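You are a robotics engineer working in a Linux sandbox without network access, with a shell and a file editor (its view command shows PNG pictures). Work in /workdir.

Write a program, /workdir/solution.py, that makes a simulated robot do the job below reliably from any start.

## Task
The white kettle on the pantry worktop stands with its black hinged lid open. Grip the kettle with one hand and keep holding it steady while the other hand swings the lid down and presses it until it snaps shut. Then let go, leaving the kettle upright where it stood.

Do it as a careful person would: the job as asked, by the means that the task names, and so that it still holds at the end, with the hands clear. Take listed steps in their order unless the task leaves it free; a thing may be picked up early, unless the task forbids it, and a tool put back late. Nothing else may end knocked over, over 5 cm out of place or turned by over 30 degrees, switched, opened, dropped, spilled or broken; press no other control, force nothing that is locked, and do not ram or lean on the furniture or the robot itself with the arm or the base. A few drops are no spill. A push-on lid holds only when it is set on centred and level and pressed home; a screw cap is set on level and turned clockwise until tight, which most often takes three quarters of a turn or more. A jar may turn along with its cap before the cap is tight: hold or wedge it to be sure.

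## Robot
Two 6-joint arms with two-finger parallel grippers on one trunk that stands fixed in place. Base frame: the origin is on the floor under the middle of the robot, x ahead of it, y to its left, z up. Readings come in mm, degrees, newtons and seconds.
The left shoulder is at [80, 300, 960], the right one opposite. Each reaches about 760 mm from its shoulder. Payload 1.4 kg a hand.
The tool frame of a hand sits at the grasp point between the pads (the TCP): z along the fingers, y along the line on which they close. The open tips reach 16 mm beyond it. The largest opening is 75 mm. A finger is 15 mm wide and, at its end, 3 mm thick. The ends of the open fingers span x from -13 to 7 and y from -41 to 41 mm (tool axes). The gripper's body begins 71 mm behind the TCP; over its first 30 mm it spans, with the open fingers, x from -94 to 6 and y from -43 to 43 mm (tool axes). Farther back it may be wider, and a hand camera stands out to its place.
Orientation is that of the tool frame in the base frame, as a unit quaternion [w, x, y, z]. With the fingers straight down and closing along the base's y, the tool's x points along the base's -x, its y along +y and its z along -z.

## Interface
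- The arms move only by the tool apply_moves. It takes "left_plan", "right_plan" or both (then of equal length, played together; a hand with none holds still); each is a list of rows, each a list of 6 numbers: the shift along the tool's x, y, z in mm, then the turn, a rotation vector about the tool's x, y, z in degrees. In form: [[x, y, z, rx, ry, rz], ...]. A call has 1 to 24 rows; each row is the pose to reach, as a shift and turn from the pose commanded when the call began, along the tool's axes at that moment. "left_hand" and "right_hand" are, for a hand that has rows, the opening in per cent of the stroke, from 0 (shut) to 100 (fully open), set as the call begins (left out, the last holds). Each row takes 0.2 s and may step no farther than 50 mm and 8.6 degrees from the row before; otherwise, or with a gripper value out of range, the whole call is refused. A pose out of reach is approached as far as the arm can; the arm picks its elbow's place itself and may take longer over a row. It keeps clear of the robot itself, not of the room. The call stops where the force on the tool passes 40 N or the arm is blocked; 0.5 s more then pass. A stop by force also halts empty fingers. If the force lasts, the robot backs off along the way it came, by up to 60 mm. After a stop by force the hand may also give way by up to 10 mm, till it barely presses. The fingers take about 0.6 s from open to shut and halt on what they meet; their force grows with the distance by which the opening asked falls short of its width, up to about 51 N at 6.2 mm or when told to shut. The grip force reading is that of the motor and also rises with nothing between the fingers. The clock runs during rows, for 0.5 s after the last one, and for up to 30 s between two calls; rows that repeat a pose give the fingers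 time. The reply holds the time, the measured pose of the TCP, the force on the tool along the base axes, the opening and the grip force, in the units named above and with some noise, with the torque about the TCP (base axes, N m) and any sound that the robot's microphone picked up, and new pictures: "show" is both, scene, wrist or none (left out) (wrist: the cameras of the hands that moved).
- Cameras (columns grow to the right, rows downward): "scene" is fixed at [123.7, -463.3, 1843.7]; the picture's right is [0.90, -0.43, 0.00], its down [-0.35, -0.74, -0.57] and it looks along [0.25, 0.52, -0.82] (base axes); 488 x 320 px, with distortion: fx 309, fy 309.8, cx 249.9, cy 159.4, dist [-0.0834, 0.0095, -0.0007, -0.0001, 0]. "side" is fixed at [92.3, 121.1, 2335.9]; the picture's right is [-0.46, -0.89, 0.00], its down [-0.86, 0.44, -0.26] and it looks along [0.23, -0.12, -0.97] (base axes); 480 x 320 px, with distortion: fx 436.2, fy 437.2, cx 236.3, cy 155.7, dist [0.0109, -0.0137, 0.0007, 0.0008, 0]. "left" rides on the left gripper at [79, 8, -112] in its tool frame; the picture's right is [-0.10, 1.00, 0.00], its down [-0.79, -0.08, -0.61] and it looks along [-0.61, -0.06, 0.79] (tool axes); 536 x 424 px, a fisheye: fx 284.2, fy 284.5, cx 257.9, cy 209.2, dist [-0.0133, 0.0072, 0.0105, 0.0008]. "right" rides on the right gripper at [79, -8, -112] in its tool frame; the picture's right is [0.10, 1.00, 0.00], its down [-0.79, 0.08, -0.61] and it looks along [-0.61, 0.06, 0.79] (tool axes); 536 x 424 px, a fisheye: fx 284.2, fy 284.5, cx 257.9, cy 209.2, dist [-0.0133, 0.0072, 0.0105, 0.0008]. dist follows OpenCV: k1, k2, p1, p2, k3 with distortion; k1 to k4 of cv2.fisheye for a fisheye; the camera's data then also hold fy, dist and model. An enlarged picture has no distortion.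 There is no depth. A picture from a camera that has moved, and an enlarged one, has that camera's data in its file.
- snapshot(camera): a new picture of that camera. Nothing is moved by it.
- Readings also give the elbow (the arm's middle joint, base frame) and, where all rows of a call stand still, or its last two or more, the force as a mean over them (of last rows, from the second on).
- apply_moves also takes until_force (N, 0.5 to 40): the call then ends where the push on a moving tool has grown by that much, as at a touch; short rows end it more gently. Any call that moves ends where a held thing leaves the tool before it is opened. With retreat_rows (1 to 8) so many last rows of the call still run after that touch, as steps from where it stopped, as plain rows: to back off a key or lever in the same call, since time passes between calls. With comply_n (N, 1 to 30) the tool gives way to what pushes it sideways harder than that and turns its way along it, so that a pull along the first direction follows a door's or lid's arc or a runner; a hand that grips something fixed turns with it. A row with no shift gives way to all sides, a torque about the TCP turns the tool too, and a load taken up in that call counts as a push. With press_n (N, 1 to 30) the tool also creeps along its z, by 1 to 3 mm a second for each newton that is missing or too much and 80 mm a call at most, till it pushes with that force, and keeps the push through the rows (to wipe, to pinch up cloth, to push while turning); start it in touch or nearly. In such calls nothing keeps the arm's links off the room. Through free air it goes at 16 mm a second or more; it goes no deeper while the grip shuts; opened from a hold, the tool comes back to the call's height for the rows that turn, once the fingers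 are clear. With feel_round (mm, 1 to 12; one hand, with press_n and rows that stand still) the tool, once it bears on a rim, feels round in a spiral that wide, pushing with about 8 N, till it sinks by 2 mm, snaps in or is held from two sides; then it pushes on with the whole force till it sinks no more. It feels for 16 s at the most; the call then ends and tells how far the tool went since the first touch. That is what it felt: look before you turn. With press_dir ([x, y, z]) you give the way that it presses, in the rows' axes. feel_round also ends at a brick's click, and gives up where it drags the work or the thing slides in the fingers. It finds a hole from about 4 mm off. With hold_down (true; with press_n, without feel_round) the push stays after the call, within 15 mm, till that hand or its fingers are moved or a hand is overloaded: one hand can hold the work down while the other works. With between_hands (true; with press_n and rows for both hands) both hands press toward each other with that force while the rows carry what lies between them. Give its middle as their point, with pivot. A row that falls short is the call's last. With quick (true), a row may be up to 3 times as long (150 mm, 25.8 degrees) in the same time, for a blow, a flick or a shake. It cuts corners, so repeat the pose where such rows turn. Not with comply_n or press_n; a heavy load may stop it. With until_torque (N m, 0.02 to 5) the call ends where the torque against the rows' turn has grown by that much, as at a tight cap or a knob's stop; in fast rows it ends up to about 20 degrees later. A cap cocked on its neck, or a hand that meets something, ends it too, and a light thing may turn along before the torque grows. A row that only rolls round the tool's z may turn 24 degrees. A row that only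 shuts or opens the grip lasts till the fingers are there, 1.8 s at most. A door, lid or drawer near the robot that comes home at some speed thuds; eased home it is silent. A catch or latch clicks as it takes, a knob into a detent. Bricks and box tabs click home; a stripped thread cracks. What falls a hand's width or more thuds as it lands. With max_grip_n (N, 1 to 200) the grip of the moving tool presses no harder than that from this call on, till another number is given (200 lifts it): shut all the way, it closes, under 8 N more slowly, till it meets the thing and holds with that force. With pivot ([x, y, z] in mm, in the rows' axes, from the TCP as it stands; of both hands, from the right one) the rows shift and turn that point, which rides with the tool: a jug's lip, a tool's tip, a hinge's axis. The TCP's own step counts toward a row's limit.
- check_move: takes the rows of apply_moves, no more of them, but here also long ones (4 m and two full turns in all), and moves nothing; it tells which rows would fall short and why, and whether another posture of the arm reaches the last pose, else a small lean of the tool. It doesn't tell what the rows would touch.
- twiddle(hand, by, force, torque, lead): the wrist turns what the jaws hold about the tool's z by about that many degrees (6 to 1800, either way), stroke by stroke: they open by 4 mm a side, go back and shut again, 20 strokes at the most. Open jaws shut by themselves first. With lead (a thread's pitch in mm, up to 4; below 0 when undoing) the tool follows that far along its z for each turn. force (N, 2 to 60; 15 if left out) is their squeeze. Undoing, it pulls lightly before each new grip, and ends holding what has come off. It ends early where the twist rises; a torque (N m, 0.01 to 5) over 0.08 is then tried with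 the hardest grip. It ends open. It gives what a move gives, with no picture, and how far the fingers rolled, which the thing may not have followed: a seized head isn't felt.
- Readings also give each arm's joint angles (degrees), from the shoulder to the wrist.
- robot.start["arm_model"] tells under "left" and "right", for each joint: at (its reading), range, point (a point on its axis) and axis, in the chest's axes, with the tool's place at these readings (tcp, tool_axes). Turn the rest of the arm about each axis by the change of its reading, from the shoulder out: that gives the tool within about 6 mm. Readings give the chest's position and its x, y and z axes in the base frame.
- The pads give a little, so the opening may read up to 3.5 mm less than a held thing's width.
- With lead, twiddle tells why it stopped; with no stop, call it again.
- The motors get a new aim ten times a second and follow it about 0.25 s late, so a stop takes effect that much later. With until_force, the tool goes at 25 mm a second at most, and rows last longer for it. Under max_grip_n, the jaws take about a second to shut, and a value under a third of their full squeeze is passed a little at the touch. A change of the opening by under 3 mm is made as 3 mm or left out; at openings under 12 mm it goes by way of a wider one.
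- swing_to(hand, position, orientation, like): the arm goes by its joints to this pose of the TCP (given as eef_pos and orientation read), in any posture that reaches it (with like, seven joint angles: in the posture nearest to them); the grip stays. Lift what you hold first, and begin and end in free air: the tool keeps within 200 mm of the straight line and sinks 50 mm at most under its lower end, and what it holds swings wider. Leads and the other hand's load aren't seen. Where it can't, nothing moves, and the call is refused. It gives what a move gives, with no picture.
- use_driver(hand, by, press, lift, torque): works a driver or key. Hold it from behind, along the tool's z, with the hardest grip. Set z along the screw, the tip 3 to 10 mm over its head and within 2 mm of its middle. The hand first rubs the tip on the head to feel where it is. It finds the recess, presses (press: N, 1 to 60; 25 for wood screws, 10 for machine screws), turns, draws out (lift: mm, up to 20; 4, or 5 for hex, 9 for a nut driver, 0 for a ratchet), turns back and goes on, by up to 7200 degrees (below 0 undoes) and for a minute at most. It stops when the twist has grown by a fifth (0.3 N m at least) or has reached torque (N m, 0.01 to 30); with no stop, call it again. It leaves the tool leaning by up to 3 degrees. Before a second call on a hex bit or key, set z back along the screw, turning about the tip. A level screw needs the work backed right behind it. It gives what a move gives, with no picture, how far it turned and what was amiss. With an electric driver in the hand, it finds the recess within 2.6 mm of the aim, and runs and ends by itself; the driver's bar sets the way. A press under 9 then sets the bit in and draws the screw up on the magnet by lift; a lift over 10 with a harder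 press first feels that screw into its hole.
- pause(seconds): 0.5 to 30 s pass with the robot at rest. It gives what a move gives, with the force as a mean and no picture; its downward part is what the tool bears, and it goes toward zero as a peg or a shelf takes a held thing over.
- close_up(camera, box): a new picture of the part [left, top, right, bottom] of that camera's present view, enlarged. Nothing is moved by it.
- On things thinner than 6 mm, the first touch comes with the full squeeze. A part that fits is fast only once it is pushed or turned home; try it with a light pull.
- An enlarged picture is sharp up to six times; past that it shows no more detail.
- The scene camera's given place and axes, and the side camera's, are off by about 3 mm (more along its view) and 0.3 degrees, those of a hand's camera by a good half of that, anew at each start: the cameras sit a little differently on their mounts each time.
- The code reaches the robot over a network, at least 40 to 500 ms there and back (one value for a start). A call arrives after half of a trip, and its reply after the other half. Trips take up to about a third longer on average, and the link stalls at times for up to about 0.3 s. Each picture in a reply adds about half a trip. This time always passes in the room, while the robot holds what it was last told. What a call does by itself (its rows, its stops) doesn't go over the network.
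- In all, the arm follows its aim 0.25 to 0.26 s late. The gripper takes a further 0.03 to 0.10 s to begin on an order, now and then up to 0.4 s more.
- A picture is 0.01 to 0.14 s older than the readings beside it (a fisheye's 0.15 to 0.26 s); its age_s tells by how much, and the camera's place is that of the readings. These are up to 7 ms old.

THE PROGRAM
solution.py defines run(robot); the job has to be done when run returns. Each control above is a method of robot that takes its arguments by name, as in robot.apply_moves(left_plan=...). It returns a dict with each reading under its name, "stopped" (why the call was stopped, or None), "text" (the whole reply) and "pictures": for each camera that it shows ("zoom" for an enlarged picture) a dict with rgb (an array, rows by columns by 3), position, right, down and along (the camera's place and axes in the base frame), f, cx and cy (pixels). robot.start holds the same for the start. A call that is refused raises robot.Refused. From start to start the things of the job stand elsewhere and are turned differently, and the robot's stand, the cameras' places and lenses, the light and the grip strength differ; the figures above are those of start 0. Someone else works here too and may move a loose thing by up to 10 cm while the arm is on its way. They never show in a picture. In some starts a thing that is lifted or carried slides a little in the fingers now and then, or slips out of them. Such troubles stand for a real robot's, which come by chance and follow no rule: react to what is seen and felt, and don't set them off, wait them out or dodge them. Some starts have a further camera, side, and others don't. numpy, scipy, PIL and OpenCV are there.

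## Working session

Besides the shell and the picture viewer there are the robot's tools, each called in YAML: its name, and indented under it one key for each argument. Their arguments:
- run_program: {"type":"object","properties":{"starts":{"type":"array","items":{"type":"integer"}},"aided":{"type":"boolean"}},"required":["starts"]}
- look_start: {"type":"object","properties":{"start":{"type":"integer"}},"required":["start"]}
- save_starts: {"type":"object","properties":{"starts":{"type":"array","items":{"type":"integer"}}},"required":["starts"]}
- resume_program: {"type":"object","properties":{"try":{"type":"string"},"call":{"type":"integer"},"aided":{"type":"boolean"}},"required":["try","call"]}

Start 0 reads:
t: 0.0
left_eef_pos: [306.2, 302.7, 884.2]
left_orientation: [0.002, 0.0, 1.0, 0.003]
left_ft_force: [-0.5, 0.9, 0.5]
left_ft_torque: [0.0, 0.0, 0.0]
left_opening: 75.0
left_finger_force: 0.0
left_joint angles: [-0.3, 8.0, 0.0, 118.4, 53.5, 90.3, -0.3]
left_elbow: [117.0, 299.9, 1221.2]
right_eef_pos: [304.5, -299.8, 884.1]
right_orientation: [-0.002, 0.009, 1.0, 0.002]
right_ft_force: [-0.4, 0.5, 0.2]
right_ft_torque: [0.0, 0.01, 0.0]
right_opening: 75.0
right_finger_force: 0.0
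right_joint angles: [-0.2, 8.0, 0.0, 118.4, 53.8, 89.8, 0.7]
right_elbow: [117.1, -299.9, 1220.9]
chest position: [-0.1, -0.2, 960.1]
chest axes: [[1.0, 0.0, 0.0], [0.0, 1.0, 0.0], [0.0, 0.0, 1.0]]
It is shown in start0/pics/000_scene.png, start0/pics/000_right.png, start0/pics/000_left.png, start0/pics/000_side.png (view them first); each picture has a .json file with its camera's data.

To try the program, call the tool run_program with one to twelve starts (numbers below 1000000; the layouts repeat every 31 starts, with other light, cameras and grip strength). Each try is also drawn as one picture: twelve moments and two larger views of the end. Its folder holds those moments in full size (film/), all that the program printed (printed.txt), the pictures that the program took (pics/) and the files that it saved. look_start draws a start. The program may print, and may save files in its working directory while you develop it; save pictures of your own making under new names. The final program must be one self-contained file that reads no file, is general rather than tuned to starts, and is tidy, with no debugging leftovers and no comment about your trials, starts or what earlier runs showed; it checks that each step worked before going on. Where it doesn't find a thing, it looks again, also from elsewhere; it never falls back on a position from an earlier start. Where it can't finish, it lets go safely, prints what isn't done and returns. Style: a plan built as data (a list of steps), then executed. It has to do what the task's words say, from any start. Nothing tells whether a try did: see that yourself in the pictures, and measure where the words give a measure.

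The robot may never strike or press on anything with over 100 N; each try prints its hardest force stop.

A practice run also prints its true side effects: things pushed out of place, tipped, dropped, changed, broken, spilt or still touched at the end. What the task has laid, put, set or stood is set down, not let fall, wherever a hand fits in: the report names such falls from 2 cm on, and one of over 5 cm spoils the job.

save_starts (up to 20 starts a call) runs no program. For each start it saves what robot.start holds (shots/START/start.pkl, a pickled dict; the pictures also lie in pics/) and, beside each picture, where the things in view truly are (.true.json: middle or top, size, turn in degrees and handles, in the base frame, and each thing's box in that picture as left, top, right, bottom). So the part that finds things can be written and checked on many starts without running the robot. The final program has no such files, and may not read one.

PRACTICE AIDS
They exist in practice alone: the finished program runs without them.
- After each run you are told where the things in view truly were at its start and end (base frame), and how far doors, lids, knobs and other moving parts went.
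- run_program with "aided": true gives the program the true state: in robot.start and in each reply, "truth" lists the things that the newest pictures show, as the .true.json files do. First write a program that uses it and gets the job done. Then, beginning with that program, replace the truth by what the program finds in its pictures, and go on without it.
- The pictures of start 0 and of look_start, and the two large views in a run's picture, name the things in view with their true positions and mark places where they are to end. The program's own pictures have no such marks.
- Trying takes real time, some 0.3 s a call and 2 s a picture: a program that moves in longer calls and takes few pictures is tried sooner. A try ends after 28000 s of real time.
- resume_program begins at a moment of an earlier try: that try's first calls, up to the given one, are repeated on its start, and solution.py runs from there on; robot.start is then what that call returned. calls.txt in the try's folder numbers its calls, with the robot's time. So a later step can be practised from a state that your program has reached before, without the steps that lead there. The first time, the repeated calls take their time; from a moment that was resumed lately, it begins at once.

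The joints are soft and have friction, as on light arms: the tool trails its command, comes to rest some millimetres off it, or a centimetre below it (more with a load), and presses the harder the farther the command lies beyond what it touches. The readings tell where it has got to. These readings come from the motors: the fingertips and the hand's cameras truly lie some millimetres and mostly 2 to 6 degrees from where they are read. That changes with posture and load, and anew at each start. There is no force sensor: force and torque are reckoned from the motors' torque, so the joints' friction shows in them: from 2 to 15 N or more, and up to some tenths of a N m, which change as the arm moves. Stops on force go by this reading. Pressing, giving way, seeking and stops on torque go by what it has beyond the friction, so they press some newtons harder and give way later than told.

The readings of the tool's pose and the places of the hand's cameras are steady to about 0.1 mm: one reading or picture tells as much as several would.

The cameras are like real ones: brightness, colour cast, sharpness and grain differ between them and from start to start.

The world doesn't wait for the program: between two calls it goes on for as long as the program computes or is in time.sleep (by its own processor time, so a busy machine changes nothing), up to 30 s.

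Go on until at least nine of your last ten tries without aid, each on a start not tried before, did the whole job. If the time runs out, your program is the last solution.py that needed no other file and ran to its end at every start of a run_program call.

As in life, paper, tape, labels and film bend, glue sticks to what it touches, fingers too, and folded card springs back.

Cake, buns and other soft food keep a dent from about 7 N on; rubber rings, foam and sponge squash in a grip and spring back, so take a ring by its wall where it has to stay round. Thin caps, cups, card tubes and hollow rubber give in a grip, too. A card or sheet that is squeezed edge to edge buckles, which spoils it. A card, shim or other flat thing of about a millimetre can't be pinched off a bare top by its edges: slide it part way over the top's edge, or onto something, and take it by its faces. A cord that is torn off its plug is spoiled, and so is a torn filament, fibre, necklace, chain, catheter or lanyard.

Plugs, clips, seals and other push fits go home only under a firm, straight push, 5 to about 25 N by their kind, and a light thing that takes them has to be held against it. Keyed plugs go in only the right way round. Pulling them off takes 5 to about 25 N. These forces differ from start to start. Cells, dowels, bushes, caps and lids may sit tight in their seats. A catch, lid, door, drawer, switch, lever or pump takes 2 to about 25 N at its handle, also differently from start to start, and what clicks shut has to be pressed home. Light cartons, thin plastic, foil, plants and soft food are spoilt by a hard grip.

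```bash
cd /workdir; ls -laR . | head -50; cat start0/pics/*.json; nproc; free -g; python3 -c "import sys,cv2,numpy,scipy;print(sys.version,cv2.__version__,numpy.__version__,scipy.__version__)"; pip list 2>/dev/null
```

```text
.:
total 16
drwxr-xr-x  4 agent agent 4096 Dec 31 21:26 .
drwxr-xr-x 22 root  root  4096 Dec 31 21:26 ..
drwxr-xr-x  2 agent agent 4096 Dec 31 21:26 pics
drwxr-xr-x  3 agent agent 4096 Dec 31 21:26 start0

./pics:
total 8
drwxr-xr-x 2 agent agent 4096 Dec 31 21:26 .
drwxr-xr-x 4 agent agent 4096 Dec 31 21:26 ..

./start0:
total 12
drwxr-xr-x 3 agent agent 4096 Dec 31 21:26 .
drwxr-xr-x 4 agent agent 4096 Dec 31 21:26 ..
drwxr-xr-x 2 agent agent 4096 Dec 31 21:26 pics

./start0/pics:
total 1024
drwxr-xr-x 2 agent agent   4096 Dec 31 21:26 .
drwxr-xr-x 3 agent agent   4096 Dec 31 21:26 ..
-rw-r--r-- 1 agent agent    269 Jan  1  1970 000_left.json
-rw-r--r-- 1 agent agent 248843 Jan  1  1970 000_left.png
-rw-r--r-- 1 agent agent    271 Jan  1  1970 000_right.json
-rw-r--r-- 1 agent agent 278158 Jan  1  1970 000_right.png
-rw-r--r-- 1 agent agent    277 Jan  1  1970 000_scene.json
-rw-r--r-- 1 agent agent 266638 Jan  1  1970 000_scene.png
-rw-r--r-- 1 agent agent    274 Jan  1  1970 000_side.json
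-rw-r--r-- 1 agent agent 224841 Jan  1  1970 000_side.png
{"position": [226.3, 310.7, 996.2], "right": [0.0975, 0.9952, 0.0055], "down": [0.7845, -0.0803, 0.615], "along": [0.6125, -0.0556, -0.7885], "f": 284.2, "cx": 257.9, "cy": 209.2, "fy": 284.5, "dist": [-0.0133, 0.0072, 0.0105, 0.0008], "model": "fisheye", "age_s": 0.2}{"position": [226.5, -306.4, 996.7], "right": [-0.081, 0.9967, 0.0032], "down": [0.7897, 0.0622, 0.6103], "along": [0.6081, 0.0519, -0.7921], "f": 284.2, "cx": 257.9, "cy": 209.2, "fy": 284.5, "dist": [-0.0133, 0.0072, 0.0105, 0.0008], "model": "fisheye", "age_s": 0.209}{"position": [123.7, -463.3, 1843.7], "right": [0.9018, -0.4321, 0.0], "down": [-0.3546, -0.7401, -0.5714], "along": [0.2469, 0.5153, -0.8207], "f": 309.0, "cx": 249.9, "cy": 159.4, "fy": 309.8, "dist": [-0.0834, 0.0095, -0.0007, -0.0001, 0], "model": "radial", "age_s": 0.046}{"position": [92.3, 121.1, 2335.9], "right": [-0.4605, -0.8877, 0.0], "down": [-0.8577, 0.4449, -0.2577], "along": [0.2288, -0.1187, -0.9662], "f": 436.2, "cx": 236.3, "cy": 155.7, "fy": 437.2, "dist": [0.0109, -0.0137, 0.0007, 0.0008, 0], "model": "radial", "age_s": 0.037}2
               total        used        free      shared  buff/cache   available
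Mem:               3           0           3           0           0           3
Swap:              0           0           0
3.13.15 (main, Aug  5 2026, 12:25:43) [GCC 15.3.0] 4.12.0 2.3.5 1.16.1
```

View /workdir/start0/pics/000_scene.png

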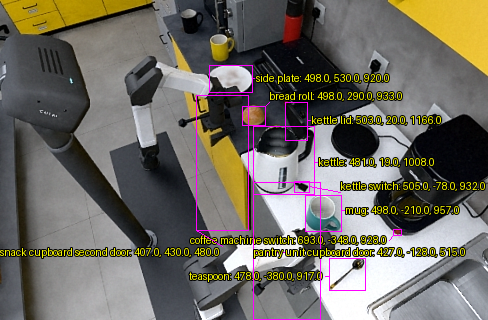

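View /workdir/start0/pics/000_side.png

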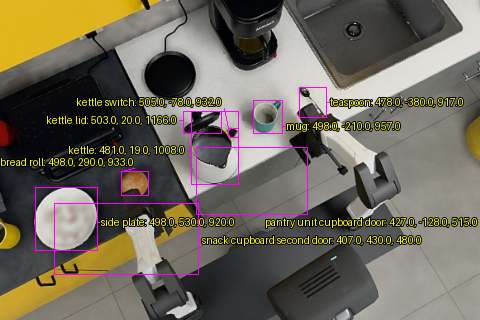

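View /workdir/start0/pics/000_left.png

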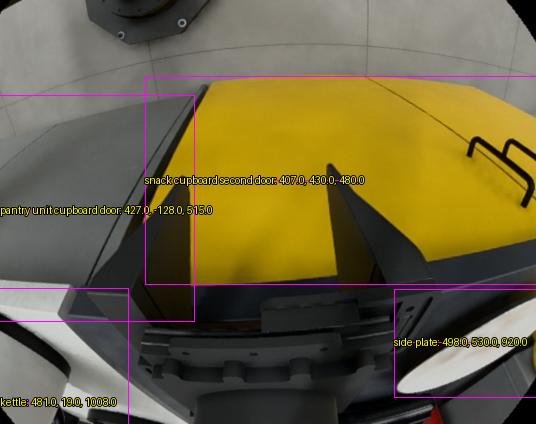

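View /workdir/start0/pics/000_right.png

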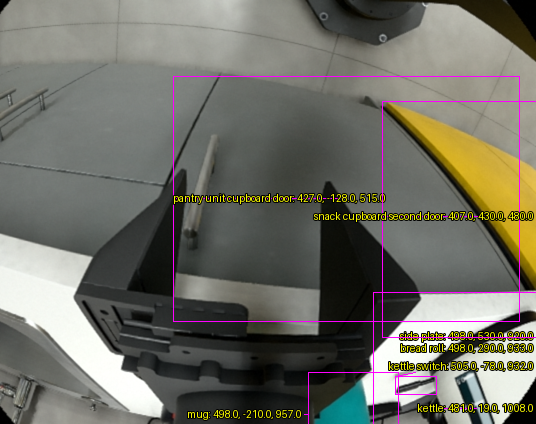

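save_starts:
  starts: [0,1,2,3,4,5,6,7,8,9,10,11,12,13,14,15,16,17,18,19]

```text
shots/0: start.pkl, pics/000_scene.true.json, pics/000_right.true.json, pics/000_left.true.json, pics/000_side.true.json
shots/1: start.pkl, pics/000_scene.true.json, pics/000_right.true.json, pics/000_left.true.json, pics/000_side.true.json
shots/2: start.pkl, pics/000_scene.true.json, pics/000_right.true.json, pics/000_left.true.json, pics/000_side.true.json
shots/3: start.pkl, pics/000_scene.true.json, pics/000_right.true.json, pics/000_left.true.json, pics/000_side.true.json
shots/4: start.pkl, pics/000_scene.true.json, pics/000_right.true.json, pics/000_left.true.json, pics/000_side.true.json
shots/5: start.pkl, pics/000_scene.true.json, pics/000_right.true.json, pics/000_left.true.json, pics/000_side.true.json
shots/6: start.pkl, pics/000_scene.true.json, pics/000_right.true.json, pics/000_left.true.json, pics/000_side.true.json
shots/7: start.pkl, pics/000_scene.true.json, pics/000_right.true.json, pics/000_left.true.json, pics/000_side.true.json
shots/8: start.pkl, pics/000_scene.true.json, pics/000_right.true.json, pics/000_left.true.json, pics/000_side.true.json
shots/9: start.pkl, pics/000_scene.true.json, pics/000_right.true.json, pics/000_left.true.json, pics/000_side.true.json
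shots/10: start.pkl, pics/000_scene.true.json, pics/000_right.true.json, pics/000_left.true.json, pics/000_side.true.json
shots/11: start.pkl, pics/000_scene.true.json, pics/000_right.true.json, pics/000_left.true.json, pics/000_side.true.json
shots/12: start.pkl, pics/000_scene.true.json, pics/000_right.true.json, pics/000_left.true.json, pics/000_side.true.json
shots/13: start.pkl, pics/000_scene.true.json, pics/000_right.true.json, pics/000_left.true.json, pics/000_side.true.json
shots/14: start.pkl, pics/000_scene.true.json, pics/000_right.true.json, pics/000_left.true.json, pics/000_side.true.json
shots/15: start.pkl, pics/000_scene.true.json, pics/000_right.true.json, pics/000_left.true.json, pics/000_side.true.json
shots/16: start.pkl, pics/000_scene.true.json, pics/000_right.true.json, pics/000_left.true.json, pics/000_side.true.json
shots/17: start.pkl, pics/000_scene.true.json, pics/000_right.true.json, pics/000_left.true.json, pics/000_side.true.json
shots/18: start.pkl, pics/000_scene.true.json, pics/000_right.true.json, pics/000_left.true.json, pics/000_side.true.json
shots/19: start.pkl, pics/000_scene.true.json, pics/000_right.true.json, pics/000_left.true.json, pics/000_side.true.json
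```

```bash
cd /workdir; cat shots/0/pics/000_scene.true.json; echo; ls shots/0/pics; python3 -c "
import pickle
s=pickle.load(open('shots/0/start.pkl','rb'))
for k,v in s.items():
    if k=='pictures':
        for c,p in v.items(): print(c,{a:(b if a!='rgb' else b.shape) for a,b in p.items()})
    else: print(k,':',v)
"
```

```text
{"time_s": 0.0, "things": [{"name": "kettle", "centre": [481.0, 19.0, 1008.0], "size": [219.0, 156.0, 196.0], "yaw": 0.0, "tilt": 0, "foot_top_z": [910.0, 1106.0], "handles": [[575.0, 19.0, 1023.0]], "box": [253, 126, 314, 194]}, {"name": "kettle lid", "centre": [503.0, 20.0, 1166.0], "handles": [[524.0, 19.0, 1186.0]], "moves": "turns", "axis": [0.0, 1.0, 0.0], "pivot": [511.0, 19.0, 1109.0], "now": 81.9, "shut_open": [0.0, 82.0], "box": [285, 102, 307, 140]}, {"name": "bread roll", "centre": [498.0, 290.0, 933.0], "corners": [[479.0, 331.0, 927.0], [459.0, 272.0, 922.0], [519.0, 249.0, 926.0], [539.0, 309.0, 928.0]], "top_z": 964.0, "box": [242, 106, 265, 125]}, {"name": "teaspoon", "centre": [478.0, -380.0, 917.0], "size": [140.0, 29.0, 14.0], "yaw": 10.0, "tilt": 0, "foot_top_z": [910.0, 924.0], "handles": [[459.0, -383.0, 917.0]], "box": [329, 258, 365, 290]}, {"name": "mug", "centre": [498.0, -210.0, 957.0], "size": [116.0, 78.0, 95.0], "yaw": -72.0, "tilt": 0, "foot_top_z": [910.0, 1005.0], "handles": [[515.0, -261.0, 965.0]], "box": [305, 195, 341, 231]}, {"name": "side plate", "centre": [498.0, 530.0, 920.0], "size": [200.0, 197.0, 20.0], "yaw": 0.0, "tilt": 0, "foot_top_z": [910.0, 930.0], "box": [209, 65, 252, 92]}, {"name": "kettle switch", "centre": [505.0, -78.0, 932.0], "handles": [[508.0, -82.0, 936.0]], "moves": "turns", "axis": [0.87, 0.5, 0.0], "pivot": [486.0, -44.0, 932.0], "now": -0.0, "shut_open": [0.0, 14.0], "box":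 [294, 181, 309, 192]}, {"name": "coffee machine switch", "centre": [693.0, -348.0, 928.0], "handles": [[691.0, -349.0, 920.0]], "moves": "turns", "axis": [0.55, -0.83, 0.0], "pivot": [694.0, -347.0, 928.0], "now": -7.0, "shut_open": [-7.0, 7.0], "box": [393, 229, 401, 235]}, {"name": "pantry unit cupboard door", "centre": [427.0, -128.0, 515.0], "handles": [[380.0, -338.0, 756.0]], "moves": "turns", "axis": [0.0, 0.0, -1.0], "pivot": [418.0, 128.0, 514.0], "now": 0.0, "shut_open": [0.0, 94.0], "box": [253, 182, 320, 319]}, {"name": "snack cupboard second door", "centre": [407.0, 430.0, 480.0], "handles": [[364.0, 636.0, 745.0]], "moves": "turns", "axis": [0.0, 0.0, 1.0], "pivot": [398.0, 183.0, 0.0], "now": 0.0, "shut_open": [0.0, 92.0], "box": [196, 95, 248, 230]}]}
000_left.json
000_left.png
000_left.true.json
000_right.json
000_right.png
000_right.true.json
000_scene.json
000_scene.png
000_scene.true.json
000_side.json
000_side.png
000_side.true.json
stopped : None
text : t: 0.0
left_eef_pos: [306.2, 302.7, 884.2]
left_orientation: [0.002, 0.0, 1.0, 0.003]
left_ft_force: [-0.5, 0.9, 0.5]
left_ft_torque: [0.0, 0.0, 0.0]
left_opening: 75.0
left_finger_force: 0.0
left_joint angles: [-0.3, 8.0, 0.0, 118.4, 53.5, 90.3, -0.3]
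left_elbow: [117.0, 299.9, 1221.2]
right_eef_pos: [304.5, -299.8, 884.1]
right_orientation: [-0.002, 0.009, 1.0, 0.002]
right_ft_force: [-0.4, 0.5, 0.2]
right_ft_torque: [0.0, 0.01, 0.0]
right_opening: 75.0
right_finger_force: 0.0
right_joint angles: [-0.2, 8.0, 0.0, 118.4, 53.8, 89.8, 0.7]
right_elbow: [117.1, -299.9, 1220.9]
chest position: [-0.1, -0.2, 960.1]
chest axes: [[1.0, 0.0, 0.0], [0.0, 1.0, 0.0], [0.0, 0.0, 1.0]]
t : 0.0
left_eef_pos : [306.2, 302.7, 884.2]
left_orientation : [0.002, 0.0, 1.0, 0.003]
left_ft_force : [-0.5, 0.9, 0.5]
left_ft_torque : [0.0, 0.0, 0.0]
left_opening : 75.0
left_finger_force : 0.0
left_joint angles : [-0.3, 8.0, 0.0, 118.4, 53.5, 90.3, -0.3]
left_elbow : [117.0, 299.9, 1221.2]
right_eef_pos : [304.5, -299.8, 884.1]
right_orientation : [-0.002, 0.009, 1.0, 0.002]
right_ft_force : [-0.4, 0.5, 0.2]
right_ft_torque : [0.0, 0.01, 0.0]
right_opening : 75.0
right_finger_force : 0.0
right_joint angles : [-0.2, 8.0, 0.0, 118.4, 53.8, 89.8, 0.7]
right_elbow : [117.1, -299.9, 1220.9]
chest position : [-0.1, -0.2, 960.1]
chest axes : [[1.0, 0.0, 0.0], [0.0, 1.0, 0.0], [0.0, 0.0, 1.0]]
scene {'position': array([ 123.7, -463.3, 1843.7]), 'right': array([ 0.9018, -0.4321,  0.    ]), 'down': array([-0.3546, -0.7401, -0.5714]), 'along': array([ 0.2469,  0.5153, -0.8207]), 'f': 309.0, 'cx': 249.9, 'cy': 159.4, 'fy': 309.8, 'dist': array([-0.0834,  0.0095, -0.0007, -0.0001,  0.    ]), 'model': 'radial', 'age_s': 0.046, 'rgb': (320, 488, 3)}
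right {'position': array([ 226.5, -306.4,  996.7]), 'right': array([-0.081 ,  0.9967,  0.0032]), 'down': array([0.7897, 0.0622, 0.6103]), 'along': array([ 0.6081,  0.0519, -0.7921]), 'f': 284.2, 'cx': 257.9, 'cy': 209.2, 'fy': 284.5, 'dist': array([-0.0133,  0.0072,  0.0105,  0.0008]), 'model': 'fisheye', 'age_s': 0.209, 'rgb': (424, 536, 3)}
left {'position': array([226.3, 310.7, 996.2]), 'right': array([0.0975, 0.9952, 0.0055]), 'down': array([ 0.7845, -0.0803,  0.615 ]), 'along': array([ 0.6125, -0.0556, -0.7885]), 'f': 284.2, 'cx': 257.9, 'cy': 209.2, 'fy': 284.5, 'dist': array([-0.0133,  0.0072,  0.0105,  0.0008]), 'model': 'fisheye', 'age_s': 0.2, 'rgb': (424, 536, 3)}
side {'position': array([  92.3,  121.1, 2335.9]), 'right': array([-0.4605, -0.8877,  0.    ]), 'down': array([-0.8577,  0.4449, -0.2577]), 'along': array([ 0.2288, -0.1187, -0.9662]), 'f': 436.2, 'cx': 236.3, 'cy': 155.7, 'fy': 437.2, 'dist': array([ 0.0109, -0.0137,  0.0007,  0.0008,  0.    ]), 'model': 'radial', 'age_s': 0.037, 'rgb': (320, 480, 3)}
arm_model : {'left': {'at': [-0.32, 7.96, 0.0, 118.38, 53.47, 90.31, -0.32], 'range': [[-148.0, 173.0], [-88.0, 118.0], [0.0, 0.0], [2.0, 175.0], [-88.0, 88.0], [2.0, 178.0], [-118.0, 118.0]], 'point': [[60.0, 300.0, -40.9], [80.0, 300.1, 0.0], [80.0, 300.1, 0.0], [116.5, 300.3, 261.5], [349.5, 301.6, 164.6], [389.2, 301.8, 90.8], [349.8, 301.8, 55.3]], 'axis': [[0.0, 0.0, -1.0], [-0.0055, 1.0, 0.0], [0.0, 0.0, 0.0], [-0.0055, 1.0, 0.0], [-0.0055, 1.0, 0.0], [1.0, 0.0055, 0.0033], [-0.0033, -0.0054, 1.0]], 'slides': [False, False, False, False, False, False, False], 'tcp': [306.2, 302.5, -75.8], 'tool_axes': [[-1.0, 0.0001, -0.0033], [0.0001, 1.0, 0.0054], [0.0033, 0.0054, -1.0]]}, 'right': {'at': [-0.22, 7.99, 0.0, 118.43, 53.79, 89.8, 0.73], 'range':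 [[-148.0, 173.0], [-88.0, 118.0], [0.0, 0.0], [2.0, 175.0], [-88.0, 88.0], [2.0, 178.0], [-118.0, 118.0]], 'point': [[60.0, -300.0, -40.9], [80.0, -300.1, 0.0], [80.0, -300.1, 0.0], [116.7, -300.2, 261.4], [349.5, -301.1, 164.2], [388.7, -301.3, 90.1], [349.1, -301.0, 54.9]], 'axis': [[0.0, 0.0, 1.0], [0.0039, 1.0, 0.0], [0.0, 0.0, 0.0], [0.0039, 1.0, 0.0], [0.0039, 1.0, 0.0], [-1.0, 0.0039, 0.0037], [-0.0037, 0.0035, -1.0]], 'slides': [False, False, False, False, False, False, False], 'tcp': [304.6, -299.8, -75.9], 'tool_axes': [[-0.9999, 0.0167, 0.0037], [0.0167, 0.9999, 0.0034], [-0.0037, 0.0035, -1.0]]}}
```

save_starts:
  starts: [20,21,22,23,24,25,26,27,28,29,30]

```text
shots/20: start.pkl, pics/000_scene.true.json, pics/000_right.true.json, pics/000_left.true.json, pics/000_side.true.json
shots/21: start.pkl, pics/000_scene.true.json, pics/000_right.true.json, pics/000_left.true.json, pics/000_side.true.json
shots/22: start.pkl, pics/000_scene.true.json, pics/000_right.true.json, pics/000_left.true.json, pics/000_side.true.json
shots/23: start.pkl, pics/000_scene.true.json, pics/000_right.true.json, pics/000_left.true.json, pics/000_side.true.json
shots/24: start.pkl, pics/000_scene.true.json, pics/000_right.true.json, pics/000_left.true.json, pics/000_side.true.json
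shots/25: start.pkl, pics/000_scene.true.json, pics/000_right.true.json, pics/000_left.true.json, pics/000_side.true.json
shots/26: start.pkl, pics/000_scene.true.json, pics/000_right.true.json, pics/000_left.true.json, pics/000_side.true.json
shots/27: start.pkl, pics/000_scene.true.json, pics/000_right.true.json, pics/000_left.true.json, pics/000_side.true.json
shots/28: start.pkl, pics/000_scene.true.json, pics/000_right.true.json, pics/000_left.true.json, pics/000_side.true.json
shots/29: start.pkl, pics/000_scene.true.json, pics/000_right.true.json, pics/000_left.true.json, pics/000_side.true.json
shots/30: start.pkl, pics/000_scene.true.json, pics/000_right.true.json, pics/000_left.true.json, pics/000_side.true.json
```

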